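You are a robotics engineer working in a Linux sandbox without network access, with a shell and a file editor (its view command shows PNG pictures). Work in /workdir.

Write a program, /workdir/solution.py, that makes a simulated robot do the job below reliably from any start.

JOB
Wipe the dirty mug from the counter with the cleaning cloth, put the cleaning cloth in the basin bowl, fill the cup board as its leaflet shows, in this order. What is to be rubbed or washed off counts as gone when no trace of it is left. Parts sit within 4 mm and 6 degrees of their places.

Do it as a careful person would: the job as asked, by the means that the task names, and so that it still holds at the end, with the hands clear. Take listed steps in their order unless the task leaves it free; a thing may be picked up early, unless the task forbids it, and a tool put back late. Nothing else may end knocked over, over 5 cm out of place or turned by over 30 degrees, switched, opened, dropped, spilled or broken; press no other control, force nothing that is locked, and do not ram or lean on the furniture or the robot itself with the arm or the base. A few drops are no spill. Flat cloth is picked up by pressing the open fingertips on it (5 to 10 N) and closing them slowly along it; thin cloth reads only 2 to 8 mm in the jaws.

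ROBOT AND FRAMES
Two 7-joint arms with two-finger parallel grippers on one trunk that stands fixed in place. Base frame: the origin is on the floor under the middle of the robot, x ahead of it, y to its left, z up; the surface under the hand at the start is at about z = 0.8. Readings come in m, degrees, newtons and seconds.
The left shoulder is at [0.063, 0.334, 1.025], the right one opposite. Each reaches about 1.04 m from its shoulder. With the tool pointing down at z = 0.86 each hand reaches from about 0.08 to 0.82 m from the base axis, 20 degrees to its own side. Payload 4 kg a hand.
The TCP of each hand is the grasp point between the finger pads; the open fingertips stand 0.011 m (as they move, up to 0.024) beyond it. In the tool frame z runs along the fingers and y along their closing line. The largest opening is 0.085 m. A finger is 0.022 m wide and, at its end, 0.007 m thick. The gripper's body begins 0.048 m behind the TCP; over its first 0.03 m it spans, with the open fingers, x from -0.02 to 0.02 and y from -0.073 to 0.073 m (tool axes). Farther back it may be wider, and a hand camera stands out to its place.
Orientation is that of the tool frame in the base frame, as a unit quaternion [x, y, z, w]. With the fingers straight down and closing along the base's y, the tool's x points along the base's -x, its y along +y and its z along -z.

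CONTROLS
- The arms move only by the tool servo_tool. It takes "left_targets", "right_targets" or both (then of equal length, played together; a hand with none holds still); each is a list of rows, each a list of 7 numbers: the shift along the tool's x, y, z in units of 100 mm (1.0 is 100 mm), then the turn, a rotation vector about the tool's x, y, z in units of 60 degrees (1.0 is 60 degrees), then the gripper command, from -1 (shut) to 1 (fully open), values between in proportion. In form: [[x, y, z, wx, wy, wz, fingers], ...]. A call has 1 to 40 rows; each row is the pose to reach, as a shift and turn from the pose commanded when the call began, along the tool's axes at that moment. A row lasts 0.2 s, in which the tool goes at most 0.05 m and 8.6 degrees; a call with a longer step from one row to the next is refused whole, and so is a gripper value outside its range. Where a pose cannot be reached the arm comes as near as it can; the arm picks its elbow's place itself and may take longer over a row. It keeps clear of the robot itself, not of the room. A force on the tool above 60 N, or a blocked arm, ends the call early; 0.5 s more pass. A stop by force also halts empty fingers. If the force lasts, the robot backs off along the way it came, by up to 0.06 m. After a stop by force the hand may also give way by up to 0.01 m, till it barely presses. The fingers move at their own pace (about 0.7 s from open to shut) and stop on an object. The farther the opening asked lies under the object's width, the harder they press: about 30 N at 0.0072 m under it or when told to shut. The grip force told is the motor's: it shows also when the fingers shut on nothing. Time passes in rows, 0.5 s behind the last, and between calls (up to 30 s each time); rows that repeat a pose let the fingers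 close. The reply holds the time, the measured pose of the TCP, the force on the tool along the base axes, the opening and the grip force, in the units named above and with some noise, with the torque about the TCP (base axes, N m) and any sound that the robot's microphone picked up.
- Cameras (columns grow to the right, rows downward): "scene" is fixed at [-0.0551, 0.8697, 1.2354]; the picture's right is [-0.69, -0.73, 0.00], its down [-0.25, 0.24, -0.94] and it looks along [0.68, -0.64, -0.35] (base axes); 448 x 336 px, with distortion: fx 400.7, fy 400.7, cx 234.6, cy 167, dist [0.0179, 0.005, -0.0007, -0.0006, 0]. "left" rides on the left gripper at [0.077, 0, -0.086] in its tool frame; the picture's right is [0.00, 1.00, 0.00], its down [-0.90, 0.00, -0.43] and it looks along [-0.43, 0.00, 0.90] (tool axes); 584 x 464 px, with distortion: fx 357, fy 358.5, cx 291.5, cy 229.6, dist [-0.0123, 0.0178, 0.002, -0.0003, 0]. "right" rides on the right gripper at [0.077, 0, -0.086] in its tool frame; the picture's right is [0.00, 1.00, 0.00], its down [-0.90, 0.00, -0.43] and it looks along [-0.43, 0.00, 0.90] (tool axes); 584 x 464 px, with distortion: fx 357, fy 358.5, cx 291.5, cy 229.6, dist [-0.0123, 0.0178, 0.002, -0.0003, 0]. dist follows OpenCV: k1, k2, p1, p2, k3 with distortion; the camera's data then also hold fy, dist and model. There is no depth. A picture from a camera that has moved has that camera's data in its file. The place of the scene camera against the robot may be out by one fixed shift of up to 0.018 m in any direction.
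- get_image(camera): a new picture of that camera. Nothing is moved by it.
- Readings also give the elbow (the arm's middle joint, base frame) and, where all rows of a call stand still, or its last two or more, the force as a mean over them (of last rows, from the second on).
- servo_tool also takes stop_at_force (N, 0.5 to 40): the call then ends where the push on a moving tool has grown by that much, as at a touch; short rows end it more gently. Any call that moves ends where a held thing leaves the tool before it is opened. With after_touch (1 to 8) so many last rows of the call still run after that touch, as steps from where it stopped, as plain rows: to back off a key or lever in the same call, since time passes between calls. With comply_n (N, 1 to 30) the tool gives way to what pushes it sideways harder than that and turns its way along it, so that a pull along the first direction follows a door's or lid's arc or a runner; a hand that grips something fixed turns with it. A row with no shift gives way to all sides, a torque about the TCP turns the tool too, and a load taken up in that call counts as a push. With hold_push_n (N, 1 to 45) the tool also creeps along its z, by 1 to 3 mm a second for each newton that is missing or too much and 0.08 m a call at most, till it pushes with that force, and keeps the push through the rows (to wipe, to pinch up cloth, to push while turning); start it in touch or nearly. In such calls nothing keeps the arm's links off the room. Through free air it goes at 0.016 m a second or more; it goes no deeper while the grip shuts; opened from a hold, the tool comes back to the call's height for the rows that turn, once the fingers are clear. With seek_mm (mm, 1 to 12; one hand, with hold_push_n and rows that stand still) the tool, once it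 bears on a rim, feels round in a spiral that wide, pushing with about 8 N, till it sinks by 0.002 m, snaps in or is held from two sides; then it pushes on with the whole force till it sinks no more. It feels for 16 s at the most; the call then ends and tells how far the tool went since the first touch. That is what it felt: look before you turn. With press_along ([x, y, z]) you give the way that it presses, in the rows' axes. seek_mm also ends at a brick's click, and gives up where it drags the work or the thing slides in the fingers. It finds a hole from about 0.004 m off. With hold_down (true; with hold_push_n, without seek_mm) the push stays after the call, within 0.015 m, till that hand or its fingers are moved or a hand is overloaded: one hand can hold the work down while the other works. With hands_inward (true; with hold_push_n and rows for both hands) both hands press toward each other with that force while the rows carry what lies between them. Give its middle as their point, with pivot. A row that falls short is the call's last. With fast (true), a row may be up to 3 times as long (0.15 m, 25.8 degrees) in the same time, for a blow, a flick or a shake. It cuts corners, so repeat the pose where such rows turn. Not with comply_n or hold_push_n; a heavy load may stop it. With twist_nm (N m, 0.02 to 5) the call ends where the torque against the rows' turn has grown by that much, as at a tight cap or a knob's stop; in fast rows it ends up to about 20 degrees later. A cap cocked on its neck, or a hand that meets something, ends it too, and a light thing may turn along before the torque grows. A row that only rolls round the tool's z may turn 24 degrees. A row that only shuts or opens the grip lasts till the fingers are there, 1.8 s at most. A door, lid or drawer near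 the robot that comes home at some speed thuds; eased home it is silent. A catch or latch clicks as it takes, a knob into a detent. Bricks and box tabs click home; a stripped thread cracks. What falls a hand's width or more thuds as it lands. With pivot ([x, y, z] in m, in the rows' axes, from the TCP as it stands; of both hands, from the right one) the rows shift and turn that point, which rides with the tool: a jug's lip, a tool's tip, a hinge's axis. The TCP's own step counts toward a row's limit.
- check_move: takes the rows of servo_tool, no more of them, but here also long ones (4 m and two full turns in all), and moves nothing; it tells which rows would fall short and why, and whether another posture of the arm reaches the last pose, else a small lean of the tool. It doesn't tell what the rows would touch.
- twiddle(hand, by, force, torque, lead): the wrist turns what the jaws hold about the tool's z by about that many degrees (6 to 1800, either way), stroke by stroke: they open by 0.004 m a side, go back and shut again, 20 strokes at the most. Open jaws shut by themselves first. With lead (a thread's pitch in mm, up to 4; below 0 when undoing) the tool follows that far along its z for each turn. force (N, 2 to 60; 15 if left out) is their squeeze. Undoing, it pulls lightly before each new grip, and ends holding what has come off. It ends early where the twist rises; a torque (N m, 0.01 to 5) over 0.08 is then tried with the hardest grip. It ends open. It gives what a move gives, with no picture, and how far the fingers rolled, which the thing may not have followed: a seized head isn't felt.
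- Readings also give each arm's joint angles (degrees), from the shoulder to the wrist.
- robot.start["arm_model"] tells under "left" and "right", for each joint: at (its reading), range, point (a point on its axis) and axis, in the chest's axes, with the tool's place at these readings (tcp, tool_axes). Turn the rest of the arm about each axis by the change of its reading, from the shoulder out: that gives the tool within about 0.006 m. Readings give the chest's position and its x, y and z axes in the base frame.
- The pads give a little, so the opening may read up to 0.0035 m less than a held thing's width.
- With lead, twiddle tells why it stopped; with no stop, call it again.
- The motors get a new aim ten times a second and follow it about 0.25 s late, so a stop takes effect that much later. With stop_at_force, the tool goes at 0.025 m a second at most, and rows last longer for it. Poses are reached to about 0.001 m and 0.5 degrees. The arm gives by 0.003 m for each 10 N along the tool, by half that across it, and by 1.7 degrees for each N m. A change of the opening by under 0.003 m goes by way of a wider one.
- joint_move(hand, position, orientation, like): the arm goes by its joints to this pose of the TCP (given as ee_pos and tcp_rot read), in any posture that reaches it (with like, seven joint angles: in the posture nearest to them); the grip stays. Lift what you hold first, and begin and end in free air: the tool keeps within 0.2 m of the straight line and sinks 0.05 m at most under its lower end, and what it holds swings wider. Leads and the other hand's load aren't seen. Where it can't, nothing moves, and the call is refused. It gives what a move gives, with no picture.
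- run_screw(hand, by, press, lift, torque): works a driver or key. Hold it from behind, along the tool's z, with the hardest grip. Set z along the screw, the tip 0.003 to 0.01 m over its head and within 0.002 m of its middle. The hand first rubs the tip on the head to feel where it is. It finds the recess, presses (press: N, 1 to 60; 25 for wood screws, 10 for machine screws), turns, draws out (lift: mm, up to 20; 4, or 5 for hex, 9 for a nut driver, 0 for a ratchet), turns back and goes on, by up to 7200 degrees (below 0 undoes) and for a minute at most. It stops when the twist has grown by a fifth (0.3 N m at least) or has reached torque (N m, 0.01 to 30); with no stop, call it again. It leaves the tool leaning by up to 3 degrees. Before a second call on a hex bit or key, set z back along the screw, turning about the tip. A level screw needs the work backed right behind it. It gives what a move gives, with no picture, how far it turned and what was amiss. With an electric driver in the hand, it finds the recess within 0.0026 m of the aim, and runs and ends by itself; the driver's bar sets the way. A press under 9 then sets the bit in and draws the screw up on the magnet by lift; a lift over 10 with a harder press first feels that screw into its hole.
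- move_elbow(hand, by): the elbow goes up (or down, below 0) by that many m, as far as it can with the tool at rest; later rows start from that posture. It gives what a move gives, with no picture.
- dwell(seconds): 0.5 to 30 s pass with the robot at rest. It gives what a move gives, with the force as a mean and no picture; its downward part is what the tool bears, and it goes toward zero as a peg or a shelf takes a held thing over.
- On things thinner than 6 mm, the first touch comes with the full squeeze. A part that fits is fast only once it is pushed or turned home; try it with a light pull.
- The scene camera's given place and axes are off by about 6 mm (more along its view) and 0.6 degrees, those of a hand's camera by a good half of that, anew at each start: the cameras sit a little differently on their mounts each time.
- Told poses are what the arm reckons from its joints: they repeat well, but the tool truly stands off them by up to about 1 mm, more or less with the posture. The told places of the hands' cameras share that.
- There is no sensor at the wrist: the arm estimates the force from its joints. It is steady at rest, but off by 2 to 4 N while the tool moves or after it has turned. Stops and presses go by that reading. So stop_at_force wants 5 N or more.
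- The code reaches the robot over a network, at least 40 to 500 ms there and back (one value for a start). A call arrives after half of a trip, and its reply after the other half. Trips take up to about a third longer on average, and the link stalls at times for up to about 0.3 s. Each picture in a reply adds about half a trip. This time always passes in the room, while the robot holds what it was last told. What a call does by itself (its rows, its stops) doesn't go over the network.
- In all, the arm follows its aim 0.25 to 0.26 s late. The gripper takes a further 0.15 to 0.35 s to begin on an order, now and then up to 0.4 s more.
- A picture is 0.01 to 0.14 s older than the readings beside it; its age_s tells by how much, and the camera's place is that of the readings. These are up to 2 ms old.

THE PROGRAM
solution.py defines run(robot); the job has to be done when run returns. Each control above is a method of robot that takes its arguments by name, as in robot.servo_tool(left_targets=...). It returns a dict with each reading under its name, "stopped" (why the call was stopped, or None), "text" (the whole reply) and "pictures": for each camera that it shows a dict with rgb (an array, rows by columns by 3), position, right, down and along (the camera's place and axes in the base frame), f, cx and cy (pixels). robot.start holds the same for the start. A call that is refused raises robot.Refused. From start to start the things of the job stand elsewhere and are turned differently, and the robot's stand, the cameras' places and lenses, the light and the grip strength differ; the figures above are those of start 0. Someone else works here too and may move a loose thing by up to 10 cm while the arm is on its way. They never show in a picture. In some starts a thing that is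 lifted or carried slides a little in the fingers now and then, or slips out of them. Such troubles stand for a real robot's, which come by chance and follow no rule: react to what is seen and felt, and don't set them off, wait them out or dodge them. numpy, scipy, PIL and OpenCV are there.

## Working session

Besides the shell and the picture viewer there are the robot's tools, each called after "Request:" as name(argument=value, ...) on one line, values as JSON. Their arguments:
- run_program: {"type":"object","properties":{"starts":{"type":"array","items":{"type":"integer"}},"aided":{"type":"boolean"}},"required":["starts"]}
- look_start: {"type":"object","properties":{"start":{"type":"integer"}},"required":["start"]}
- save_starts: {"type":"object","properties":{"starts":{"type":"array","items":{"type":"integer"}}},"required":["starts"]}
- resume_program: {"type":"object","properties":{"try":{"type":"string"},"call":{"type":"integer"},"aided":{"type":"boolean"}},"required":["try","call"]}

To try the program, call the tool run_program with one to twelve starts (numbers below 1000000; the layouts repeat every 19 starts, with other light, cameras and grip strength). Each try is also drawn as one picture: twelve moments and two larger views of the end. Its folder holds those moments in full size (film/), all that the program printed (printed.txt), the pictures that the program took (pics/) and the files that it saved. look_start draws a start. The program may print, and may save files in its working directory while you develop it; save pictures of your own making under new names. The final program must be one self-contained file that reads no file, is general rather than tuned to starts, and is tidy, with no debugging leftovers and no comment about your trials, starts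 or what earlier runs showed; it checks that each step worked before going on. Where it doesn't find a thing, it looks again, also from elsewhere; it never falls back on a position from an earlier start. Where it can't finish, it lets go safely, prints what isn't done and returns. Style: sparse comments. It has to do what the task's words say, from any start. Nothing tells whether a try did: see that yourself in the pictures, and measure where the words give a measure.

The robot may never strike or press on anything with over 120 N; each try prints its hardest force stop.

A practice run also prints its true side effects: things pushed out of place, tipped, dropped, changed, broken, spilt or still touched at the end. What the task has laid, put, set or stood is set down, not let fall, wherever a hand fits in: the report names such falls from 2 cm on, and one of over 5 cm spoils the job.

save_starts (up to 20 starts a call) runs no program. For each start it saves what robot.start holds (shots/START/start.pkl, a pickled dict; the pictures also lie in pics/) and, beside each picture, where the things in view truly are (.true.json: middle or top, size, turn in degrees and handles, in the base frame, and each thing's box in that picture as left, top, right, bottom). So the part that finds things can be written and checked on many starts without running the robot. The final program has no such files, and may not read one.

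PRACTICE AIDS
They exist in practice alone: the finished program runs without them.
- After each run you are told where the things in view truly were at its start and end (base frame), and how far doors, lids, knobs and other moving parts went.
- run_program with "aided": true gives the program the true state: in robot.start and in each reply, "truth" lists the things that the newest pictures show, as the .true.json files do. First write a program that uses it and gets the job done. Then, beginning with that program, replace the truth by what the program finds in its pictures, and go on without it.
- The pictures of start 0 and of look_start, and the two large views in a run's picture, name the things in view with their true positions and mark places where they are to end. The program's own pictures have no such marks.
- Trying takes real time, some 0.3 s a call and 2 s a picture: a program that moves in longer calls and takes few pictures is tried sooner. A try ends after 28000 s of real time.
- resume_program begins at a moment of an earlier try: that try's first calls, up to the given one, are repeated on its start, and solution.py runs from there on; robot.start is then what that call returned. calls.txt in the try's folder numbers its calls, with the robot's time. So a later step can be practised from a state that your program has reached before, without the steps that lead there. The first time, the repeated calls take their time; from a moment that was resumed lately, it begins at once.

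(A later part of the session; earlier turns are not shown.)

Request:
run_program(starts=[15,8,2,18,49,43,38,39,41,44,51,168], aided=true)

```text
start 15: the program ran to its end; ended at 715 s after 321 calls; force stops 0; side effects: none; picture: runs/015_start15/film.png
truly, at the start (base frame, m): cleaning cloth middle [0.735, -0.382, 0.815], its own corners [[0.678, -0.374, 0.822], [0.762, -0.396, 0.834], [0.796, -0.313, 0.804], [0.715, -0.307, 0.813]], 41% lying open; mug middle [0.403, -0.228, 0.844], turned -40.0 degrees; basin bowl top [0.845, 0.0, 0.828], turned -90.0 degrees; cup board middle [0.666, 0.379, 0.81], turned -91.0 degrees; steel coaster middle [0.364, 0.154, 0.812], turned -2.0 degrees; mug middle [0.411, -0.059, 0.844], turned -95.0 degrees; steel coaster middle [0.368, 0.268, 0.812], turned -2.0 degrees; steel coaster middle [0.372, 0.381, 0.812], turned -2.0 degrees; clear glass middle [0.357, -0.395, 0.843], turned 0.0 degrees; steel coaster middle [0.377, 0.495, 0.812], turned -2.0 degrees; smoked glass middle [0.473, -0.382, 0.844], turned -25.0 degrees; towel middle [0.647, -0.014, 0.841], its own corners [[0.559, 0.173, 0.809], [0.519, -0.188, 0.809], [0.756, -0.195, 0.834], [0.756, 0.169, 0.832]], 45% lying open; long tray middle [0.37, 0.325, 0.804], turned -92.0 degrees
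truly, at the end (base frame, m): cleaning cloth middle [0.835, -0.096, 0.847], its own corners [[0.862, -0.087, 0.832], [0.85, -0.085, 0.884], [0.889, -0.049, 0.831], [0.799, -0.029, 0.831]], 28% lying open; mug middle [0.742, 0.322, 0.862], turned -93.0 degrees; basin bowl top [0.845, 0.0, 0.828], turned -90.0 degrees; cup board middle [0.667, 0.409, 0.81], turned -92.0 degrees; steel coaster middle [0.608, 0.343, 0.822], turned -3.0 degrees; mug middle [0.75, 0.454, 0.862], turned -89.0 degrees; steel coaster middle [0.613, 0.48, 0.822], turned -4.0 degrees; steel coaster middle [0.743, 0.339, 0.822], turned 16.0 degrees; clear glass middle [0.615, 0.478, 0.861], turned 0.0 degrees; steel coaster middle [0.747, 0.474, 0.822], turned -1.0 degrees; smoked glass middle [0.611, 0.344, 0.862], turned -18.0 degrees; hairbrush middle [0.626, 0.613, 0.82], turned -42.0 degrees; long tray middle [0.37, 0.325, 0.804], turned -92.0 degrees
truly, parts that move: tap lever turns from 0 (shut) to 24 (open) degrees: -0 at the start, -0 to -0 on the way, -0 at the end; tap heat collar turns from -45 (shut) to 45 (open) degrees: -33 at the start, -33 to -33 on the way, -33 at the end; pop-up plug slides from 0 (shut) to 11 (open) mm: -0 at the start, -0 to -0 on the way, -0 at the end; dish soap pump slides from 0 (shut) to 14 (open) mm: -0 at the start, -0 to -0 on the way, -0 at the end; top right vanity drawer slides from 0 (shut) to 465 (open) mm: 0 at the start, 0 to 0 on the way, 0 at the end; top left vanity drawer slides from 0 (shut) to 465 (open) mm: 0 at the start, 0 to 0 on the way, 0 at the end; second right vanity drawer slides from 0 (shut) to 465 (open) mm: 0 at the start, 0 to 0 on the way, 0 at the end; second left vanity drawer slides from 0 (shut) to 465 (open)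 mm: 0 at the start, 0 to 0 on the way, 0 at the end
                                                                                                                                                                                                                                                                                                                                                                                                                                                                                                                                                                                                                                                                                                                                                                                                                                                                                                                                                                                                                                                                                                                                                                                                                                                                                                                                                                                                                                                                                                                                                                                                                                                                                                                                                                                                                                                                                                                                                                                                                                                                                                                                                                                                                                                                                                                                                                                                                                           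                                                                                                                                                       .

start 8: the program ran to its end; ended at 820 s after 367 calls; force stops 0; side effects: none; picture: runs/015_start8/film.png
truly, at the start (base frame, m): cleaning cloth middle [0.685, -0.332, 0.815], its own corners [[0.628, -0.324, 0.822], [0.712, -0.346, 0.834], [0.745, -0.263, 0.804], [0.665, -0.257, 0.813]], 41% lying open; mug middle [0.298, -0.202, 0.844], turned 88.0 degrees; basin bowl top [0.795, 0.05, 0.828], turned -90.0 degrees; cup board middle [0.614, 0.427, 0.81], turned -85.0 degrees; steel coaster middle [0.32, 0.248, 0.812], turned -9.0 degrees; mug middle [0.311, 0.02, 0.844], turned 92.0 degrees; steel coaster middle [0.338, 0.361, 0.812], turned -9.0 degrees; steel coaster middle [0.356, 0.474, 0.812], turned -9.0 degrees; clear glass middle [0.467, -0.464, 0.843], turned -106.0 degrees; steel coaster middle [0.387, 0.586, 0.812], turned 174.0 degrees; smoked glass middle [0.434, -0.227, 0.844], turned -101.0 degrees; towel middle [0.597, 0.036, 0.841], its own corners [[0.509, 0.223, 0.809], [0.469, -0.138, 0.809], [0.706, -0.145, 0.834], [0.706, 0.219, 0.832]], 45% lying open
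truly, at the end (base frame, m): cleaning cloth middle [0.792, -0.032, 0.849], its own corners [[0.779, -0.015, 0.831], [0.86, -0.023, 0.831], [0.875, -0.056, 0.831], [0.752, 0.0, 0.83]], 25% lying open; mug middle [0.698, 0.37, 0.862], turned -87.0 degrees; cup board middle [0.614, 0.448, 0.81], turned -86.0 degrees; steel coaster middle [0.555, 0.512, 0.822], turned -10.0 degrees; mug middle [0.689, 0.504, 0.862], turned -86.0 degrees; steel coaster middle [0.564, 0.376, 0.822], turned -6.0 degrees; steel coaster middle [0.688, 0.522, 0.822], turned -10.0 degrees; clear glass middle [0.554, 0.512, 0.861], turned -118.0 degrees; steel coaster middle [0.699, 0.388, 0.822], turned 173.0 degrees; smoked glass middle [0.562, 0.376, 0.862], turned -102.0 degrees; hairbrush middle [0.576, 0.663, 0.82], turned -42.0 degrees; long tray middle [0.347, 0.417, 0.804], turned -99.0 degrees; dish soap pump middle [0.839, -0.558, 0.968], slid to -0.0 (shut 0.0, open 0.014); top left vanity drawer middle [0.45, 0.51, 0.678], slid to 0.0 (shut 0.0, open 0.465)
truly, parts that move: dish soap pump slides from 0 (shut) to 14 (open) mm: -0 at the start, -0 to -0 on the way, -0 at the end; top left vanity drawer slides from 0 (shut) to 465 (open) mm: 0 at the start, 0 to 0 on the way, 0 at the end; tap lever turns from 0 (shut) to 24 (open) degrees: -0 at the start, -0 to -0 on the way, -0 at the end; tap heat collar turns from -45 (shut) to 45 (open) degrees: -33 at the start, -33 to -33 on the way, -33 at the end; top right vanity drawer slides from 0 (shut) to 465 (open) mm: 0 at the start, 0 to 0 on the way, 0 at the end; pop-up plug slides from 0 (shut) to 11 (open) mm: -0 at the start, -0 to -0 on the way, -0 at the end; second right vanity drawer slides from 0 (shut) to 465 (open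) mm: 0 at the start, 0 to 0 on the way, 0 at the end; second left vanity drawer slides from 0 (shut) to 465 (open) mm: 0 at the start, 0 to 0 on the way, 0 at the end
                                                                                                                                                                                                                                                                                                                                                                                                                                                                                                                                                                                                                                                                                                                                                                                                                                                                                                                                                                                                                                                                                                                                                                                                                                                                                                                                                                                                                                                                                                                                                                                                                                                                                                                                                                                                                                                                                                                                                                                                                                                                                                                                                                                                                                                                                                                        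                                                                                                                                                                                                                                                                          .

start 2: the program ran to its end; ended at 182 s after 83 calls; force stops 0; side effects: none; picture: runs/015_start2/film.png
truly, at the start (base frame, m): cleaning cloth middle [0.735, -0.482, 0.815], its own corners [[0.678, -0.474, 0.822], [0.762, -0.496, 0.834], [0.795, -0.413, 0.804], [0.715, -0.407, 0.813]], 41% lying open; mug middle [0.338, -0.308, 0.844], turned -88.0 degrees; basin bowl top [0.845, -0.1, 0.828], turned -90.0 degrees; cup board middle [0.65, 0.279, 0.81], turned -87.0 degrees; steel coaster middle [0.359, 0.014, 0.812], turned 0.0 degrees; mug middle [0.371, -0.139, 0.844], turned -11.0 degrees; steel coaster middle [0.36, 0.128, 0.812], turned 0.0 degrees; steel coaster middle [0.36, 0.242, 0.812], turned 0.0 degrees; clear glass middle [0.405, -0.474, 0.843], turned 64.0 degrees; steel coaster middle [0.36, 0.356, 0.812], turned 0.0 degrees; smoked glass middle [0.484, -0.343, 0.844], turned -103.0 degrees; towel middle [0.647, -0.114, 0.841], its own corners [[0.559, 0.073, 0.809], [0.519, -0.288, 0.809], [0.756, -0.295, 0.834], [0.756, 0.069, 0.832]], 45% lying open; long tray middle [0.36, 0.185, 0.804], turned -90.0 degrees; pop-up plug middle [0.89, -0.1, 0.839], slid to -0.0 (shut 0.0, open 0.011)
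truly, at the end (base frame, m): cleaning cloth middle [0.735, -0.482, 0.815], its own corners [[0.678, -0.474, 0.822], [0.762, -0.496, 0.834], [0.795, -0.413, 0.804], [0.715, -0.407, 0.813]], 41% lying open; mug middle [0.338, -0.308, 0.844], turned -88.0 degrees; basin bowl top [0.845, -0.1, 0.828], turned -90.0 degrees; cup board middle [0.65, 0.279, 0.81], turned -87.0 degrees; steel coaster middle [0.359, 0.014, 0.812], turned 0.0 degrees; mug middle [0.371, -0.139, 0.844], turned -11.0 degrees; steel coaster middle [0.36, 0.128, 0.812], turned 0.0 degrees; steel coaster middle [0.36, 0.242, 0.812], turned 0.0 degrees; clear glass middle [0.405, -0.474, 0.843], turned 64.0 degrees; steel coaster middle [0.36, 0.356, 0.812], turned 0.0 degrees; smoked glass middle [0.484, -0.343, 0.844], turned -103.0 degrees; hairbrush middle [0.626, 0.513, 0.82], turned -42.0 degrees
truly, parts that move: pop-up plug slides from 0 (shut) to 11 (open) mm: -0 at the start, -0 to -0 on the way, -0 at the end; tap lever turns from 0 (shut) to 24 (open) degrees: -0 at the start, -0 to -0 on the way, -0 at the end; tap heat collar turns from -45 (shut) to 45 (open) degrees: -33 at the start, -33 to -33 on the way, -33 at the end; dish soap pump slides from 0 (shut) to 14 (open) mm: -0 at the start, -0 to -0 on the way, -0 at the end; hand wash pump slides from 0 (shut) to 14 (open) mm: -0 at the start, -0 to -0 on the way, -0 at the end
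                                                                                                                                                                                                                                                                                                                                                                                                                                                                                                                                                                                                                                                                                                                                                                                                                                                                                                                                                                                                                                                                                                                                                                                                                                                                                                                                                                                                                                                                                                                                                                                                                                                                                                                                                                                                                                                                                                                                                                                                                                                                                                                                                                                                                                                                                                                                                                                                                                                                                                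                                                                                                  .

start 18: the program ran to its end; ended at 681 s after 314 calls; force stops 0; side effects: none; picture: runs/015_start18/film.png
truly, at the start (base frame, m): cleaning cloth middle [0.685, -0.382, 0.815], its own corners [[0.628, -0.374, 0.822], [0.712, -0.396, 0.834], [0.745, -0.313, 0.804], [0.665, -0.307, 0.813]], 41% lying open; mug middle [0.386, -0.253, 0.844], turned 142.0 degrees; basin bowl top [0.795, 0.0, 0.828], turned -90.0 degrees; cup board middle [0.624, 0.373, 0.81], turned -89.0 degrees; steel coaster middle [0.304, 0.072, 0.812], turned -4.0 degrees; mug middle [0.395, -0.074, 0.844], turned 176.0 degrees; steel coaster middle [0.312, 0.186, 0.812], turned -4.0 degrees; steel coaster middle [0.32, 0.3, 0.812], turned -4.0 degrees; clear glass middle [0.262, -0.397, 0.843], turned -87.0 degrees; steel coaster middle [0.328, 0.413, 0.812], turned -4.0 degrees; smoked glass middle [0.367, -0.394, 0.844], turned 3.0 degrees; towel middle [0.597, -0.014, 0.841], its own corners [[0.509, 0.173, 0.809], [0.469, -0.188, 0.809], [0.706, -0.195, 0.834], [0.706, 0.169, 0.832]], 45% lying open; pop-up plug middle [0.84, 0.0, 0.839], slid to -0.0 (shut 0.0, open 0.011); tap lever middle [0.965, 0.017, 1.103], turned to -0.0 degrees (shut 0.0, open 24.0); long tray middle [0.316, 0.243, 0.804], turned -94.0 degrees; top right vanity drawer middle [0.45, -0.454, 0.678], slid to 0.0 (shut 0.0, open 0.465)
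truly, at the end (base frame, m): cleaning cloth middle [0.787, -0.092, 0.846], its own corners [[0.804, -0.084, 0.831], [0.844, -0.125, 0.873], [0.862, -0.086, 0.831], [0.77, -0.033, 0.834]], 33% lying open; mug middle [0.701, 0.324, 0.862], turned -91.0 degrees; cup board middle [0.624, 0.409, 0.81], turned -90.0 degrees; steel coaster middle [0.569, 0.477, 0.822], turned -5.0 degrees; mug middle [0.703, 0.456, 0.862], turned -90.0 degrees; steel coaster middle [0.568, 0.342, 0.822], turned -5.0 degrees; steel coaster middle [0.703, 0.477, 0.822], turned -79.0 degrees; clear glass middle [0.568, 0.478, 0.861], turned -90.0 degrees; steel coaster middle [0.703, 0.341, 0.822], turned -4.0 degrees; smoked glass middle [0.568, 0.342, 0.862], turned -1.0 degrees; hairbrush middle [0.576, 0.613, 0.82], turned -42.0 degrees; dish soap pump middle [0.839, -0.608, 0.968], slid to -0.0 (shut 0.0, open 0.014)
truly, parts that move: pop-up plug slides from 0 (shut) to 11 (open) mm: -0 at the start, -0 to -0 on the way, -0 at the end; tap lever turns from 0 (shut) to 24 (open) degrees: -0 at the start, -0 to -0 on the way, -0 at the end; top right vanity drawer slides from 0 (shut) to 465 (open) mm: 0 at the start, 0 to 0 on the way, 0 at the end; dish soap pump slides from 0 (shut) to 14 (open) mm: -0 at the start, -0 to -0 on the way, -0 at the end; tap heat collar turns from -45 (shut) to 45 (open) degrees: -33 at the start, -33 to -33 on the way, -33 at the end; hand wash pump slides from 0 (shut) to 14 (open) mm: -0 at the start, -0 to -0 on the way, -0 at the end; top left vanity drawer slides from 0 (shut) to 465 (open) mm: 0 at the start, 0 to 0 on the way, 0 at the end; second right vanity drawer slides from 0 (shut) to 465 (open) mm: 0 at the start, 0 to 0 on the way, 0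 at the end
                                                                                                                                                                                                                                                                                                                                                                                                                                                                                                                                                                                                                                                                                                                                                                                                                                                                                                                                                                                                                                                                                                                                                                                                                                                                                                                                                                                                                                                                                                                                                                                                                                                                                                                                                                                                                                                                                                                                                                                                                                                                                                                                                                                                                                                                                                                                                                                                                                                                                    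                                                                                                              .

start 49: the program ran to its end; ended at 732 s after 329 calls; force stops 0; side effects: none; picture: runs/015_start49/film.png
truly, at the start (base frame, m): cleaning cloth middle [0.735, -0.332, 0.815], its own corners [[0.678, -0.324, 0.822], [0.762, -0.346, 0.834], [0.796, -0.263, 0.804], [0.715, -0.257, 0.813]], 41% lying open; mug middle [0.409, -0.174, 0.844], turned -103.0 degrees; basin bowl top [0.845, 0.05, 0.828], turned -90.0 degrees; cup board middle [0.639, 0.423, 0.81], turned -79.0 degrees; steel coaster middle [0.366, 0.189, 0.812], turned 3.0 degrees; mug middle [0.391, -0.018, 0.844], turned -21.0 degrees; steel coaster middle [0.36, 0.303, 0.812], turned 3.0 degrees; steel coaster middle [0.354, 0.417, 0.812], turned 3.0 degrees; clear glass middle [0.357, -0.345, 0.843], turned 67.0 degrees; steel coaster middle [0.349, 0.53, 0.812], turned 3.0 degrees; smoked glass middle [0.529, -0.34, 0.844], turned -43.0 degrees; towel middle [0.647, 0.036, 0.841], its own corners [[0.559, 0.223, 0.809], [0.519, -0.138, 0.809], [0.756, -0.145, 0.834], [0.756, 0.219, 0.832]], 45% lying open; long tray middle [0.357, 0.36, 0.804], turned -87.0 degrees
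truly, at the end (base frame, m): cleaning cloth middle [0.84, -0.029, 0.85], its own corners [[0.826, 0.005, 0.831], [0.898, 0.0, 0.834], [0.913, -0.068, 0.845], [0.785, 0.008, 0.849]], 23% lying open; mug middle [0.732, 0.374, 0.862], turned -79.0 degrees; cup board middle [0.639, 0.442, 0.81], turned -79.0 degrees; steel coaster middle [0.57, 0.499, 0.822], turned 2.0 degrees; mug middle [0.707, 0.504, 0.862], turned -80.0 degrees; steel coaster middle [0.596, 0.366, 0.822], turned 1.0 degrees; steel coaster middle [0.703, 0.524, 0.822], turned 40.0 degrees; clear glass middle [0.571, 0.499, 0.861], turned 65.0 degrees; steel coaster middle [0.729, 0.39, 0.822], turned 2.0 degrees; smoked glass middle [0.597, 0.366, 0.862], turned -46.0 degrees; hairbrush middle [0.626, 0.663, 0.82], turned -42.0 degrees; long tray middle [0.357, 0.36, 0.804], turned -87.0 degrees; top left vanity drawer middle [0.5, 0.51, 0.678], slid to 0.0 (shut 0.0, open 0.465)
truly, parts that move: tap lever turns from 0 (shut) to 24 (open) degrees: -0 at the start, -0 to -0 on the way, -0 at the end; tap heat collar turns from -45 (shut) to 45 (open) degrees: -33 at the start, -33 to -33 on the way, -33 at the end; top left vanity drawer slides from 0 (shut) to 465 (open) mm: 0 at the start, 0 to 0 on the way, 0 at the end; pop-up plug slides from 0 (shut) to 11 (open) mm: -0 at the start, -0 to -0 on the way, -0 at the end; second left vanity drawer slides from 0 (shut) to 465 (open) mm: 0 at the start, 0 to 0 on the way, 0 at the end; third left vanity drawer slides from 0 (shut) to 465 (open) mm: 0 at the start, 0 to 0 on the way, 0 at the end
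                                                                                                                                                                                                                                                                                                                                                                                                                                                                                                                                                                                                                                                                                                                                                                                                                                                                                                                                                                                                                                                                                                                                                                                                                                                                                                                                                                                                                                                                                                                                                                                                                                                                                                                                                                                                                                                                                                                                                                                                                                                                                                                                                                                                                                                                                                                                                                                                                                                                                                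                                                                                                  .

start 43: the program ran to its end; ended at 715 s after 295 calls; force stops 0; side effects: none; picture: runs/015_start43/film.png
truly, at the start (base frame, m): cleaning cloth middle [0.735, -0.432, 0.815], its own corners [[0.678, -0.424, 0.822], [0.762, -0.446, 0.834], [0.795, -0.363, 0.804], [0.715, -0.357, 0.813]], 41% lying open; mug middle [0.412, -0.222, 0.844], turned 17.0 degrees; basin bowl top [0.845, -0.05, 0.828], turned -90.0 degrees; cup board middle [0.626, 0.309, 0.81], turned -78.0 degrees; steel coaster middle [0.346, 0.08, 0.812], turned -1.0 degrees; mug middle [0.44, -0.086, 0.844], turned 169.0 degrees; steel coaster middle [0.348, 0.194, 0.812], turned -1.0 degrees; steel coaster middle [0.35, 0.308, 0.812], turned -1.0 degrees; clear glass middle [0.414, -0.345, 0.843], turned -76.0 degrees; steel coaster middle [0.352, 0.422, 0.812], turned -1.0 degrees; smoked glass middle [0.483, -0.472, 0.844], turned 31.0 degrees; towel middle [0.647, -0.064, 0.841], its own corners [[0.559, 0.123, 0.809], [0.519, -0.238, 0.809], [0.756, -0.245, 0.834], [0.756, 0.119, 0.832]], 45% lying open; long tray middle [0.349, 0.251, 0.804], turned -91.0 degrees
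truly, at the end (base frame, m): cleaning cloth middle [0.845, -0.159, 0.848], its own corners [[0.828, -0.145, 0.831], [0.876, -0.153, 0.83], [0.894, -0.13, 0.832], [0.832, -0.11, 0.832]], 24% lying open; mug middle [0.722, 0.273, 0.862], turned -76.0 degrees; cup board middle [0.627, 0.34, 0.81], turned -78.0 degrees; steel coaster middle [0.558, 0.395, 0.822], turned 0.0 degrees; mug middle [0.694, 0.405, 0.862], turned -78.0 degrees; steel coaster middle [0.587, 0.263, 0.822], turned 0.0 degrees; steel coaster middle [0.69, 0.423, 0.822], turned 0.0 degrees; clear glass middle [0.558, 0.396, 0.861], turned -70.0 degrees; steel coaster middle [0.718, 0.291, 0.822], turned -2.0 degrees; smoked glass middle [0.587, 0.263, 0.862], turned 30.0 degrees; hairbrush middle [0.626, 0.563, 0.82], turned -42.0 degrees
truly, parts that move: tap lever turns from 0 (shut) to 24 (open) degrees: -0 at the start, -0 to -0 on the way, -0 at the end; tap heat collar turns from -45 (shut) to 45 (open) degrees: -33 at the start, -33 to -33 on the way, -33 at the end; pop-up plug slides from 0 (shut) to 11 (open) mm: -0 at the start, -0 to -0 on the way, -0 at the end; dish soap pump slides from 0 (shut) to 14 (open) mm: -0 at the start, -0 to -0 on the way, -0 at the end; top right vanity drawer slides from 0 (shut) to 465 (open) mm: 0 at the start, 0 to 0 on the way, 0 at the end; hand wash pump slides from 0 (shut) to 14 (open) mm: -0 at the start, -0 to -0 on the way, -0 at the end; top left vanity drawer slides from 0 (shut) to 465 (open) mm: 0 at the start, 0 to 0 on the way, 0 at the end; second left vanity drawer slides from 0 (shut) to 465 (open) mm: 0 at the start, 0 to 0 on the way, 0 at the end
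                                                                                                                                                                                                                                                                                                                                                                                                                                                                                                                                                                                                                                                                                                                                                                                                                                                                                                                                                                                                                                                                                                                                                                                                                                                                                                                                                                                                                                                                                                                                                                                                                                                                                                                                                                                                                                                                                                                                                                                                                                                                                                                                                                                                                                                                                                                                                                                                                                                                                                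                                                                                                  .

start 38: the program ran to its end; ended at 585 s after 234 calls; force stops 0; side effects: none; picture: runs/015_start38/film.png
truly, at the start (base frame, m): cleaning cloth middle [0.735, -0.382, 0.815], its own corners [[0.678, -0.374, 0.822], [0.762, -0.396, 0.834], [0.795, -0.313, 0.804], [0.715, -0.307, 0.813]], 41% lying open; mug middle [0.442, -0.179, 0.844], turned -88.0 degrees; basin bowl top [0.845, 0.0, 0.828], turned -90.0 degrees; cup board middle [0.613, 0.404, 0.81], turned -90.0 degrees; steel coaster middle [0.386, 0.116, 0.812], turned -1.0 degrees; mug middle [0.403, -0.045, 0.844], turned 177.0 degrees; steel coaster middle [0.387, 0.23, 0.812], turned -1.0 degrees; steel coaster middle [0.389, 0.344, 0.812], turned -1.0 degrees; clear glass middle [0.405, -0.314, 0.843], turned 171.0 degrees; steel coaster middle [0.391, 0.458, 0.812], turned -1.0 degrees; smoked glass middle [0.529, -0.342, 0.844], turned 130.0 degrees; long tray middle [0.388, 0.287, 0.804], turned -91.0 degrees
truly, at the end (base frame, m): cleaning cloth middle [0.851, -0.07, 0.85], its own corners [[0.832, -0.093, 0.83], [0.932, -0.119, 0.834], [0.916, -0.094, 0.831], [0.813, 0.0, 0.831]], 25% lying open; mug middle [0.691, 0.318, 0.862], turned -92.0 degrees; basin bowl top [0.845, 0.0, 0.828], turned -90.0 degrees; cup board middle [0.613, 0.404, 0.81], turned -90.0 degrees; steel coaster middle [0.558, 0.337, 0.822], turned 1.0 degrees; mug middle [0.691, 0.453, 0.862], turned -90.0 degrees; steel coaster middle [0.558, 0.472, 0.822], turned 1.0 degrees; steel coaster middle [0.693, 0.336, 0.822], turned 0.0 degrees; clear glass middle [0.557, 0.472, 0.861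], turned 170.0 degrees; steel coaster middle [0.692, 0.472, 0.822], turned -2.0 degrees; smoked glass middle [0.556, 0.338, 0.862], turned 132.0 degrees; hairbrush middle [0.626, 0.613, 0.82], turned -42.0 degrees; long tray middle [0.388, 0.287, 0.804], turned -91.0 degrees
truly, parts that move: tap lever turns from 0 (shut) to 24 (open) degrees: -0 at the start, -0 to -0 on the way, -0 at the end; tap heat collar turns from -45 (shut) to 45 (open) degrees: -33 at the start, -33 to -33 on the way, -33 at the end; pop-up plug slides from 0 (shut) to 11 (open) mm: -0 at the start, -0 to -0 on the way, -0 at the end; dish soap pump slides from 0 (shut) to 14 (open) mm: -0 at the start, -0 to -0 on the way, -0 at the end; top right vanity drawer slides from 0 (shut) to 465 (open) mm: 0 at the start, 0 to 0 on the way, 0 at the end; top left vanity drawer slides from 0 (shut) to 465 (open) mm: 0 at the start, 0 to 0 on the way, 0 at the end; second left vanity drawer slides from 0 (shut) to 465 (open) mm: 0 at the start, 0 to 0 on the way, 0 at the end; second right vanity drawer slides from 0 (shut) to 465 (open) mm: 0 at the start, 0 to 0 on the way, 0 at the end
                                                                                                                                                                                                                                                                                                                                                                                                                                                                                                                                                                                                                                                                                                                                                                                                                                                                                                                                                                                                                                                                                                                                                                                                                                                                 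                                                                                                                                                                                                                                                                                                                                                                                                                                                                                                                                                                                                                                                                                                                                                                                                                                                                                                                                                                                                                                                                                                                                                                                                                                                                                                                                 .

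start 39: the program ran to its end; ended at 814 s after 327 calls; force stops 0; side effects: none; picture: runs/015_start39/film.png
truly, at the start (base frame, m): cleaning cloth middle [0.835, -0.382, 0.815], its own corners [[0.778, -0.374, 0.822], [0.862, -0.396, 0.834], [0.895, -0.313, 0.804], [0.815, -0.307, 0.813]], 41% lying open; mug middle [0.451, -0.193, 0.844], turned -113.0 degrees; basin bowl top [0.945, 0.0, 0.828], turned -90.0 degrees; cup board middle [0.756, 0.372, 0.81], turned -86.0 degrees; steel coaster middle [0.461, 0.172, 0.812], turned -6.0 degrees; mug middle [0.464, -0.024, 0.844], turned -102.0 degrees; steel coaster middle [0.472, 0.286, 0.812], turned -6.0 degrees; steel coaster middle [0.484, 0.399, 0.812], turned -6.0 degrees; clear glass middle [0.569, -0.436, 0.843], turned 90.0 degrees; steel coaster middle [0.496, 0.513, 0.812], turned -6.0 degrees; smoked glass middle [0.619, -0.319, 0.844], turned 9.0 degrees
truly, at the end (base frame, m): cleaning cloth middle [0.939, -0.062, 0.851], its own corners [[0.897, -0.117, 0.831], [0.98, -0.098, 0.863], [1.003, -0.107, 0.833], [0.948, -0.025, 0.831]], 22% lying open; mug middle [0.808, 0.324, 0.862], turned -85.0 degrees; cup board middle [0.724, 0.402, 0.81], turned -86.0 degrees; steel coaster middle [0.664, 0.467, 0.822], turned -6.0 degrees; mug middle [0.799, 0.457, 0.862], turned -88.0 degrees; steel coaster middle [0.673, 0.331, 0.822], turned -7.0 degrees; steel coaster middle [0.798, 0.476, 0.822], turned -5.0 degrees; clear glass middle [0.662, 0.467, 0.861], turned 94.0 degrees; steel coaster middle [0.808, 0.341, 0.822], turned -6.0 degrees; smoked glass middle [0.671, 0.332, 0.862], turned 11.0 degrees; long tray middle [0.478, 0.343, 0.804], turned -96.0 degrees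; hairbrush middle [0.726, 0.613, 0.82], turned -42.0 degrees
truly, parts that move: top right vanity drawer slides from 0 (shut) to 465 (open) mm: 0 at the start, 0 to 0 on the way, 0 at the end; top left vanity drawer slides from 0 (shut) to 465 (open) mm: 0 at the start, 0 to 0 on the way, 0 at the end; second left vanity drawer slides from 0 (shut) to 465 (open) mm: 0 at the start, 0 to 0 on the way, 0 at the end; pop-up plug slides from 0 (shut) to 11 (open) mm: -0 at the start, -0 to -0 on the way, -0 at the end; tap lever turns from 0 (shut) to 24 (open) degrees: -0 at the start, -0 to -0 on the way, -0 at the end; tap heat collar turns from -45 (shut) to 45 (open) degrees: -33 at the start, -33 to -33 on the way, -33 at the end; third left vanity drawer slides from 0 (shut) to 465 (open) mm: 0 at the start, 0 to 0 on the way, 0 at the end
                                                                                                                                                                                                                                                                                                                                                                                                                                                                                                                                                                                                                                                                                                                                                                                                                                                                                                                                                                                                                                                                                                                                                                                                                                                                                                                                                                                                                                                                                                                                                                                                    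                                                                                                                                                                                                                                                                                                                                                                                                                                                                                                                                                                                                                                                                                                                                                                                                                                                                                                                                                                                              .

start 41: the program ran to its end; ended at 643 s after 280 calls; force stops 0; side effects: none; picture: runs/015_start41/film.png
truly, at the start (base frame, m): cleaning cloth middle [0.685, -0.332, 0.815], its own corners [[0.628, -0.324, 0.822], [0.712, -0.346, 0.834], [0.745, -0.263, 0.804], [0.665, -0.257, 0.813]], 41% lying open; mug middle [0.375, -0.209, 0.844], turned 12.0 degrees; basin bowl top [0.795, 0.05, 0.828], turned -90.0 degrees; cup board middle [0.587, 0.433, 0.81], turned 93.0 degrees; steel coaster middle [0.352, 0.225, 0.812], turned 36.0 degrees; mug middle [0.39, -0.007, 0.844], turned -128.0 degrees; steel coaster middle [0.328, 0.345, 0.812], turned 5.0 degrees; steel coaster middle [0.317, 0.458, 0.812], turned 5.0 degrees; clear glass middle [0.325, -0.41, 0.843], turned -85.0 degrees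; steel coaster middle [0.306, 0.572, 0.812], turned 5.0 degrees; smoked glass middle [0.439, -0.417, 0.844], turned 35.0 degrees; towel middle [0.597, 0.036, 0.841], its own corners [[0.509, 0.223, 0.809], [0.469, -0.138, 0.809], [0.706, -0.145, 0.834], [0.706, 0.219, 0.832]], 45% lying open
truly, at the end (base frame, m): cleaning cloth middle [0.792, -0.061, 0.851], its own corners [[0.77, -0.071, 0.83], [0.841, -0.035, 0.831], [0.854, -0.021, 0.833], [0.777, -0.01, 0.85]], 22% lying open; mug middle [0.503, 0.515, 0.862], turned 91.0 degrees; basin bowl top [0.795, 0.05, 0.828], turned -90.0 degrees; cup board middle [0.587, 0.433, 0.81], turned 93.0 degrees; steel coaster middle [0.505, 0.497, 0.822], turned 34.0 degrees; mug middle [0.509, 0.379, 0.862], turned 93.0 degrees; steel coaster middle [0.51, 0.362, 0.822], turned 5.0 degrees; steel coaster middle [0.639, 0.504, 0.822], turned 5.0 degrees; clear glass middle [0.645, 0.368, 0.861], turned -89.0 degrees; steel coaster middle [0.645, 0.368, 0.822], turned 4.0 degrees; smoked glass middle [0.639, 0.502, 0.862], turned 46.0 degrees; hairbrush middle [0.576, 0.663, 0.82], turned -42.0 degrees; long tray middle [0.322, 0.402, 0.804], turned -85.0 degrees; dish soap pump middle [0.839, -0.558, 0.968], slid to -0.0 (shut 0.0, open 0.014); top left vanity drawer middle [0.45, 0.51, 0.678], slid to 0.0 (shut 0.0, open 0.465)
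truly, parts that move: dish soap pump slides from 0 (shut) to 14 (open) mm: -0 at the start, -0 to -0 on the way, -0 at the end; top left vanity drawer slides from 0 (shut) to 465 (open) mm: 0 at the start, 0 to 0 on the way, 0 at the end; tap lever turns from 0 (shut) to 24 (open) degrees: -0 at the start, -0 to -0 on the way, -0 at the end; tap heat collar turns from -45 (shut) to 45 (open) degrees: -33 at the start, -33 to -33 on the way, -33 at the end; top right vanity drawer slides from 0 (shut) to 465 (open) mm: 0 at the start, 0 to 0 on the way, 0 at the end; pop-up plug slides from 0 (shut) to 11 (open) mm: -0 at the start, -0 to -0 on the way, -0 at the end; second left vanity drawer slides from 0 (shut) to 465 (open) mm: 0 at the start, 0 to 0 on the way, 0 at the end
                                                                                                                                                                                                                                                                                                                                                                                                                                                                                                                                                                                                                                                                                                                                                                                                                                                                                                                                                                                                                                                                                                                                                                                                                                                                                                                                                                                                                                                                                                                                                                                                                                                                         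                                                                                                                                                                                                                                                                                                                                                                                                                                                                                                                                                                                                                                                                                                                                                                                                                                                                                                                         .

start 44: the program ran to its end; ended at 660 s after 288 calls; force stops 0; side effects: none; picture: runs/015_start44/film.png
truly, at the start (base frame, m): cleaning cloth middle [0.785, -0.482, 0.815], its own corners [[0.728, -0.474, 0.822], [0.812, -0.496, 0.834], [0.846, -0.413, 0.804], [0.765, -0.407, 0.813]], 41% lying open; mug middle [0.439, -0.354, 0.844], turned 12.0 degrees; basin bowl top [0.895, -0.1, 0.828], turned -90.0 degrees; cup board middle [0.69, 0.261, 0.81], turned -75.0 degrees; steel coaster middle [0.397, -0.002, 0.812], turned 1.0 degrees; mug middle [0.448, -0.143, 0.844], turned -175.0 degrees; steel coaster middle [0.395, 0.112, 0.812], turned 1.0 degrees; steel coaster middle [0.392, 0.226, 0.812], turned 1.0 degrees; clear glass middle [0.454, -0.48, 0.843], turned -47.0 degrees; steel coaster middle [0.376, 0.35, 0.812], turned 108.0 degrees; smoked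 glass middle [0.58, -0.412, 0.844], turned -72.0 degrees; towel middle [0.697, -0.114, 0.841], its own corners [[0.609, 0.073, 0.809], [0.569, -0.288, 0.809], [0.806, -0.295, 0.834], [0.806, 0.069, 0.832]], 45% lying open; long tray middle [0.393, 0.169, 0.804], turned -89.0 degrees
truly, at the end (base frame, m): cleaning cloth middle [0.887, -0.161, 0.847], its own corners [[0.873, -0.185, 0.831], [0.929, -0.229, 0.867], [0.956, -0.174, 0.831], [0.851, -0.117, 0.831]], 30% lying open; mug middle [0.786, 0.219, 0.862], turned -77.0 degrees; cup board middle [0.69, 0.281, 0.81], turned -75.0 degrees; steel coaster middle [0.619, 0.332, 0.822], turned 0.0 degrees; mug middle [0.751, 0.349, 0.862], turned -77.0 degrees; steel coaster middle [0.653, 0.202, 0.822], turned 2.0 degrees; steel coaster middle [0.748, 0.367, 0.822], turned 1.0 degrees; clear glass middle [0.618, 0.331, 0.861], turned -50.0 degrees; steel coaster middle [0.784, 0.237, 0.822], turned 160.0 degrees; smoked glass middle [0.652, 0.201, 0.862], turned -75.0 degrees; hairbrush middle [0.676, 0.513, 0.82], turned -42.0 degrees
truly, parts that move: tap lever turns from 0 (shut) to 24 (open) degrees: -0 at the start, -0 to -0 on the way, -0 at the end; pop-up plug slides from 0 (shut) to 11 (open) mm: -0 at the start, -0 to -0 on the way, -0 at the end; tap heat collar turns from -45 (shut) to 45 (open) degrees: -33 at the start, -33 to -33 on the way, -33 at the end; top left vanity drawer slides from 0 (shut) to 465 (open) mm: 0 at the start, 0 to 0 on the way, 0 at the end; second left vanity drawer slides from 0 (shut) to 465 (open) mm: 0 at the start, 0 to 0 on the way, 0 at the end
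                                                                                                                                                                                                                                                                                                                                                                                                                                                                                                                                                                                                                                                                                                                                                                                                                                                                                                                                                                                                                                                                                                                                                                                                                                                                                                                                                                                                                                                                                                                                                                                                                                                                                                                                                                                                                                                                                                                                                                                                                                                                                                                                                                                                                                                                                                                                                                                                                                                                                                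                                                                                                  .

start 51: the program ran to its end; ended at 636 s after 291 calls; force stops 0; side effects: none; picture: runs/015_start51/film.png
truly, at the start (base frame, m): cleaning cloth middle [0.785, -0.332, 0.815], its own corners [[0.728, -0.324, 0.822], [0.812, -0.346, 0.834], [0.845, -0.263, 0.804], [0.765, -0.257, 0.813]], 41% lying open; mug middle [0.49, -0.169, 0.844], turned -99.0 degrees; basin bowl top [0.895, 0.05, 0.828], turned -90.0 degrees; cup board middle [0.699, 0.442, 0.81], turned -93.0 degrees; steel coaster middle [0.423, 0.189, 0.812], turned 70.0 degrees; mug middle [0.407, 0.028, 0.844], turned 164.0 degrees; steel coaster middle [0.431, 0.307, 0.812], turned 179.0 degrees; steel coaster middle [0.442, 0.428, 0.812], turned -3.0 degrees; clear glass middle [0.381, -0.323, 0.843], turned 47.0 degrees; steel coaster middle [0.448, 0.542, 0.812], turned -3.0 degrees; smoked glass middle [0.539, -0.342, 0.844], turned 24.0 degrees; towel middle [0.697, 0.036, 0.841], its own corners [[0.609, 0.223, 0.809], [0.569, -0.138, 0.809], [0.806, -0.145, 0.834], [0.806, 0.219, 0.832]], 45% lying open; long tray middle [0.439, 0.371, 0.804], turned -93.0 degrees
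truly, at the end (base frame, m): cleaning cloth middle [0.902, -0.057, 0.847], its own corners [[0.895, -0.039, 0.831], [0.942, -0.091, 0.885], [0.96, -0.051, 0.831], [0.885, -0.054, 0.836]], 31% lying open; mug middle [0.756, 0.371, 0.862], turned -94.0 degrees; basin bowl top [0.895, 0.05, 0.828], turned -90.0 degrees; cup board middle [0.684, 0.461, 0.81], turned -94.0 degrees; steel coaster middle [0.624, 0.397, 0.822], turned 67.0 degrees; mug middle [0.767, 0.503, 0.862], turned -94.0 degrees; steel coaster middle [0.632, 0.532, 0.822], turned 178.0 degrees; steel coaster middle [0.758, 0.388, 0.822], turned 1.0 degrees; clear glass middle [0.633, 0.532, 0.861], turned 48.0 degrees; steel coaster middle [0.767, 0.524, 0.822], turned -4.0 degrees; smoked glass middle [0.624, 0.396, 0.862], turned 25.0 degrees; long tray middle [0.439, 0.371, 0.804], turned -93.0 degrees; hairbrush middle [0.676, 0.663, 0.82], turned -42.0 degrees
truly, parts that move: top left vanity drawer slides from 0 (shut) to 465 (open) mm: 0 at the start, 0 to 0 on the way, 0 at the end; pop-up plug slides from 0 (shut) to 11 (open) mm: -0 at the start, -0 to -0 on the way, -0 at the end; tap lever turns from 0 (shut) to 24 (open) degrees: -0 at the start, -0 to -0 on the way, -0 at the end; tap heat collar turns from -45 (shut) to 45 (open) degrees: -33 at the start, -33 to -33 on the way, -33 at the end; second left vanity drawer slides from 0 (shut) to 465 (open) mm: 0 at the start, 0 to 0 on the way, 0 at the end; third left vanity drawer slides from 0 (shut) to 465 (open) mm: 0 at the start, 0 to 0 on the way, 0 at the end
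                                                                                                                                                                                                                                                                                                                                                                                                                                                                                                                                                                                                                                                                                                                                                                                                                                                                                                                                                                                                                                                                                                                                                                                                                                                                                                                                                                                                                                                                                                                                                                                                                                                                                                                                                                                                                                                                                                                                                                                                                                                                                                                                                                                                                                                                                                                                                                                                                                                                                                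                                                                                                  .

start 168: the program ran to its end; ended at 772 s after 364 calls; force stops 0; side effects: none; picture: runs/015_start168/film.png
truly, at the start (base frame, m): cleaning cloth middle [0.785, -0.382, 0.815], its own corners [[0.728, -0.374, 0.822], [0.812, -0.396, 0.834], [0.845, -0.313, 0.804], [0.765, -0.307, 0.813]], 41% lying open; mug middle [0.352, -0.321, 0.844], turned 107.0 degrees; basin bowl top [0.895, 0.0, 0.828], turned -90.0 degrees; cup board middle [0.701, 0.37, 0.81], turned -83.0 degrees; steel coaster middle [0.414, 0.12, 0.812], turned -5.0 degrees; mug middle [0.48, -0.046, 0.844], turned -97.0 degrees; steel coaster middle [0.424, 0.233, 0.812], turned -5.0 degrees; steel coaster middle [0.434, 0.347, 0.812], turned -5.0 degrees; clear glass middle [0.56, -0.449, 0.843], turned 137.0 degrees; steel coaster middle [0.444, 0.46, 0.812], turned -5.0 degrees; smoked glass middle [0.579, -0.288, 0.844], turned -178.0 degrees; long tray middle [0.429, 0.29, 0.804], turned -95.0 degrees; towel middle [0.697, -0.014, 0.841], its own corners [[0.609, 0.173, 0.809], [0.569, -0.188, 0.809], [0.806, -0.195, 0.834], [0.806, 0.169, 0.832]], 45% lying open
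truly, at the end (base frame, m): cleaning cloth middle [0.895, -0.087, 0.849], its own corners [[0.914, -0.118, 0.831], [0.912, -0.109, 0.892], [0.986, -0.085, 0.831], [0.857, -0.006, 0.831]], 25% lying open; mug middle [0.788, 0.319, 0.862], turned -82.0 degrees; basin bowl top [0.895, 0.0, 0.828], turned -90.0 degrees; cup board middle [0.7, 0.393, 0.81], turned -83.0 degrees; steel coaster middle [0.635, 0.454, 0.822], turned -6.0 degrees; mug middle [0.771, 0.45, 0.862], turned -85.0 degrees; steel coaster middle [0.652, 0.32, 0.822], turned -6.0 degrees; steel coaster middle [0.771, 0.47, 0.822], turned -3.0 degrees; clear glass middle [0.635, 0.454, 0.861], turned 139.0 degrees; steel coaster middle [0.787, 0.335, 0.822], turned -11.0 degrees; smoked glass middle [0.653, 0.32, 0.862], turned -169.0 degrees; hairbrush middle [0.676, 0.613, 0.82], turned -42.0 degrees; long tray middle [0.429, 0.29, 0.804], turned -95.0 degrees
truly, parts that move: tap lever turns from 0 (shut) to 24 (open) degrees: -0 at the start, -0 to -0 on the way, -0 at the end; pop-up plug slides from 0 (shut) to 11 (open) mm: -0 at the start, -0 to -0 on the way, -0 at the end; dish soap pump slides from 0 (shut) to 14 (open) mm: -0 at the start, -0 to -0 on the way, -0 at the end; top right vanity drawer slides from 0 (shut) to 465 (open) mm: 0 at the start, 0 to 0 on the way, 0 at the end; top left vanity drawer slides from 0 (shut) to 465 (open) mm: 0 at the start, 0 to 0 on the way, 0 at the end; tap heat collar turns from -45 (shut) to 45 (open) degrees: -33 at the start, -33 to -33 on the way, -33 at the end; second right vanity drawer slides from 0 (shut) to 465 (open) mm: 0 at the start, 0 to 0 on the way, 0 at the end; hand wash pump slides from 0 (shut) to 14 (open) mm: -0 at the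 start, -0 to -0 on the way, -0 at the end
                                                                                                                                                                                                                                                                                                                                                                                                                                                                                                                                                                                                                                                                                                                                                                                                                                                                                                                                                                                                                                                                                                                                                                                                                                                                                                                                                                                                                                                                                                                                                                                                                                                                                                                                                                                                                                                                                                                                                                                                                                                                                                                                                                                                                                                                                                                                                                                                                                                     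                                                                                                                                             .
```

```bash
cd /workdir; grep -E "^(Trouble|Giving|Traceback)" runs/015_start*/printed.txt | cut -d/ -f2- | cut -c1-200; for f in runs/015_*; do echo $f $(grep "DBG stains" $f/printed.txt | tail -1); done; grep "^DBG" runs/015_start2/printed.txt | cut -c1-200
```

```text
015_start15/printed.txt:Trouble: the coaster slipped from the fingers
015_start168/printed.txt:Trouble: the fingers missed the mug's handle
015_start2/printed.txt:Trouble: there is no way to carry the grey mug
015_start2/printed.txt:Trouble: there is no way to carry the grey mug
015_start2/printed.txt:Trouble: there is no way to carry the grey mug
015_start2/printed.txt:Trouble: there is no way to carry the grey mug
015_start2/printed.txt:Giving up, as there is no way to carry the grey mug. Not done: wipe the dirty mug; put the cleaning cloth in the basin bowl; fill the cup board; take the hands clear.
015_start49/printed.txt:Trouble: the coaster slipped from the fingers
015_start49/printed.txt:Trouble: the coaster slipped from the fingers
015_start8/printed.txt:Trouble: the grey mug has been moved
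runs/015_start15 DBG stains [1.0, 0.07144771, 0.09174505]
runs/015_start168 DBG stains [1.0, 0.014855985, 0.0058275815]
runs/015_start18 DBG stains [1.0, 0.14016834, 0.119831674]
runs/015_start2
runs/015_start38 DBG stains [1.0, 0.058034528, 0.05958014]
runs/015_start39 DBG stains [1.0, 0.008464266, 0.028353319]
runs/015_start41 DBG stains [1.0, 0.043774385, 0.030435225]
runs/015_start43 DBG stains [1.0, 0.5835024, 0.12628873, 0.1387503]
runs/015_start44 DBG stains [1.0, 0.14231184, 0.15549731]
runs/015_start49 DBG stains [1.0, 0.10965178, 0.12322494]
runs/015_start51 DBG stains [1.0, 0.013743565, 0.00402915]
runs/015_start8 DBG stains [1.0, 0.24297428, 0.25572777, 0.27342138]
DBG bowl [ 0.844 -0.096  0.828] 0.4572049
DBG board Board(at=array([0.6484, 0.2785, 0.82  ]), yaw=-87.35410950036167) 47.763930057268595
DBG cal Board(at=array([0.6506, 0.2791, 0.82  ]), yaw=-87.16161528371325) [ 0.0001 -0.0011 -0.0062 -0.0038  0.0023 -0.    ] [(Board(at=array([0.6506, 0.2791, 0.82  ]), yaw=-87.16320141617032), 97.4187
DBG bowl [ 0.843 -0.102  0.828] 0.47736102
DBG found coaster 0.5203739
DBG found coaster 0.51556826
DBG found coaster 0.5091063
DBG found coaster 0.49730062
DBG found smoked glass 0.4224392
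DBG found cream mug 0.41959512
DBG found grey mug 0.40612745
DBG found clear glass 0.39481586
DBG things [('coaster', array([0.361, 0.357, 0.8  ])), ('coaster', array([0.36 , 0.129, 0.8  ])), ('coaster', array([0.36 , 0.242, 0.8  ])), ('coaster', array([0.36 , 0.016, 0.8  ])), ('smoked glass',
DBG locate cream mug [ 0.353  -0.1353  0.8   ] 0.6206836485862732 0.17 -11.0 False
DBG   neighbour smoked glass 0.15556349186104043 0.07816696166992188
DBG   neighbour grey mug 0.0100498756211209 0.20876186430454255
DBG  0.090139784
DBG locate grey mug [ 0.3367 -0.2898  0.8   ] 0.50241894364357 0.17 -88.5 False
DBG   neighbour smoked glass 0.0058309518948453055 0.3520051324367523
DBG   neighbour cream mug 0.0030000000000000027 0.35418821215629576
DBG   neighbour clear glass 0.13048371545905643 0.1619703471660614
DBG  0.6313526
DBG locate grey mug [ 0.3367 -0.2898  0.8   ] 0.515298821926117 0.17 -88.5 False
DBG   neighbour smoked glass 0.0058309518948453055 0.34690401792526243
DBG   neighbour cream mug 0.0014142135623730963 0.3437263453006744
DBG   neighbour clear glass 0.13048371545905643 0.15950709581375122
DBG wiping cost inf
DBG locate grey mug [ 0.3367 -0.2898  0.8   ] 0.5131823801994324 0.17 -88.5 False
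DBG   neighbour smoked glass 0.0058309518948453055 0.3765443646907806
DBG   neighbour cream mug 0.004123105625617665 0.3380956137180328
DBG   neighbour clear glass 0.1320075755401939 0.15798050165176392
DBG wiping cost inf
DBG locate grey mug [ 0.3365 -0.29    0.8   ] 0.47865948915481565 0.17 -88.0 False
DBG   neighbour smoked glass 0.0058309518948453055 0.3351174974441528
DBG   neighbour cream mug 0.004123105625617665 0.35688922643661497
DBG   neighbour clear glass 0.1320075755401939 0.15237180888652802
DBG wiping cost inf
DBG locate grey mug [ 0.3365 -0.29    0.8   ] 0.4853974068164825 0.17 -88.0 False
DBG   neighbour smoked glass 0.004123105625617665 0.3450802946090698
DBG   neighbour cream mug 0.004123105625617665 0.3441051924228668
DBG   neighbour clear glass 0.13048371545905643 0.15471404790878296
DBG wiping cost inf
```

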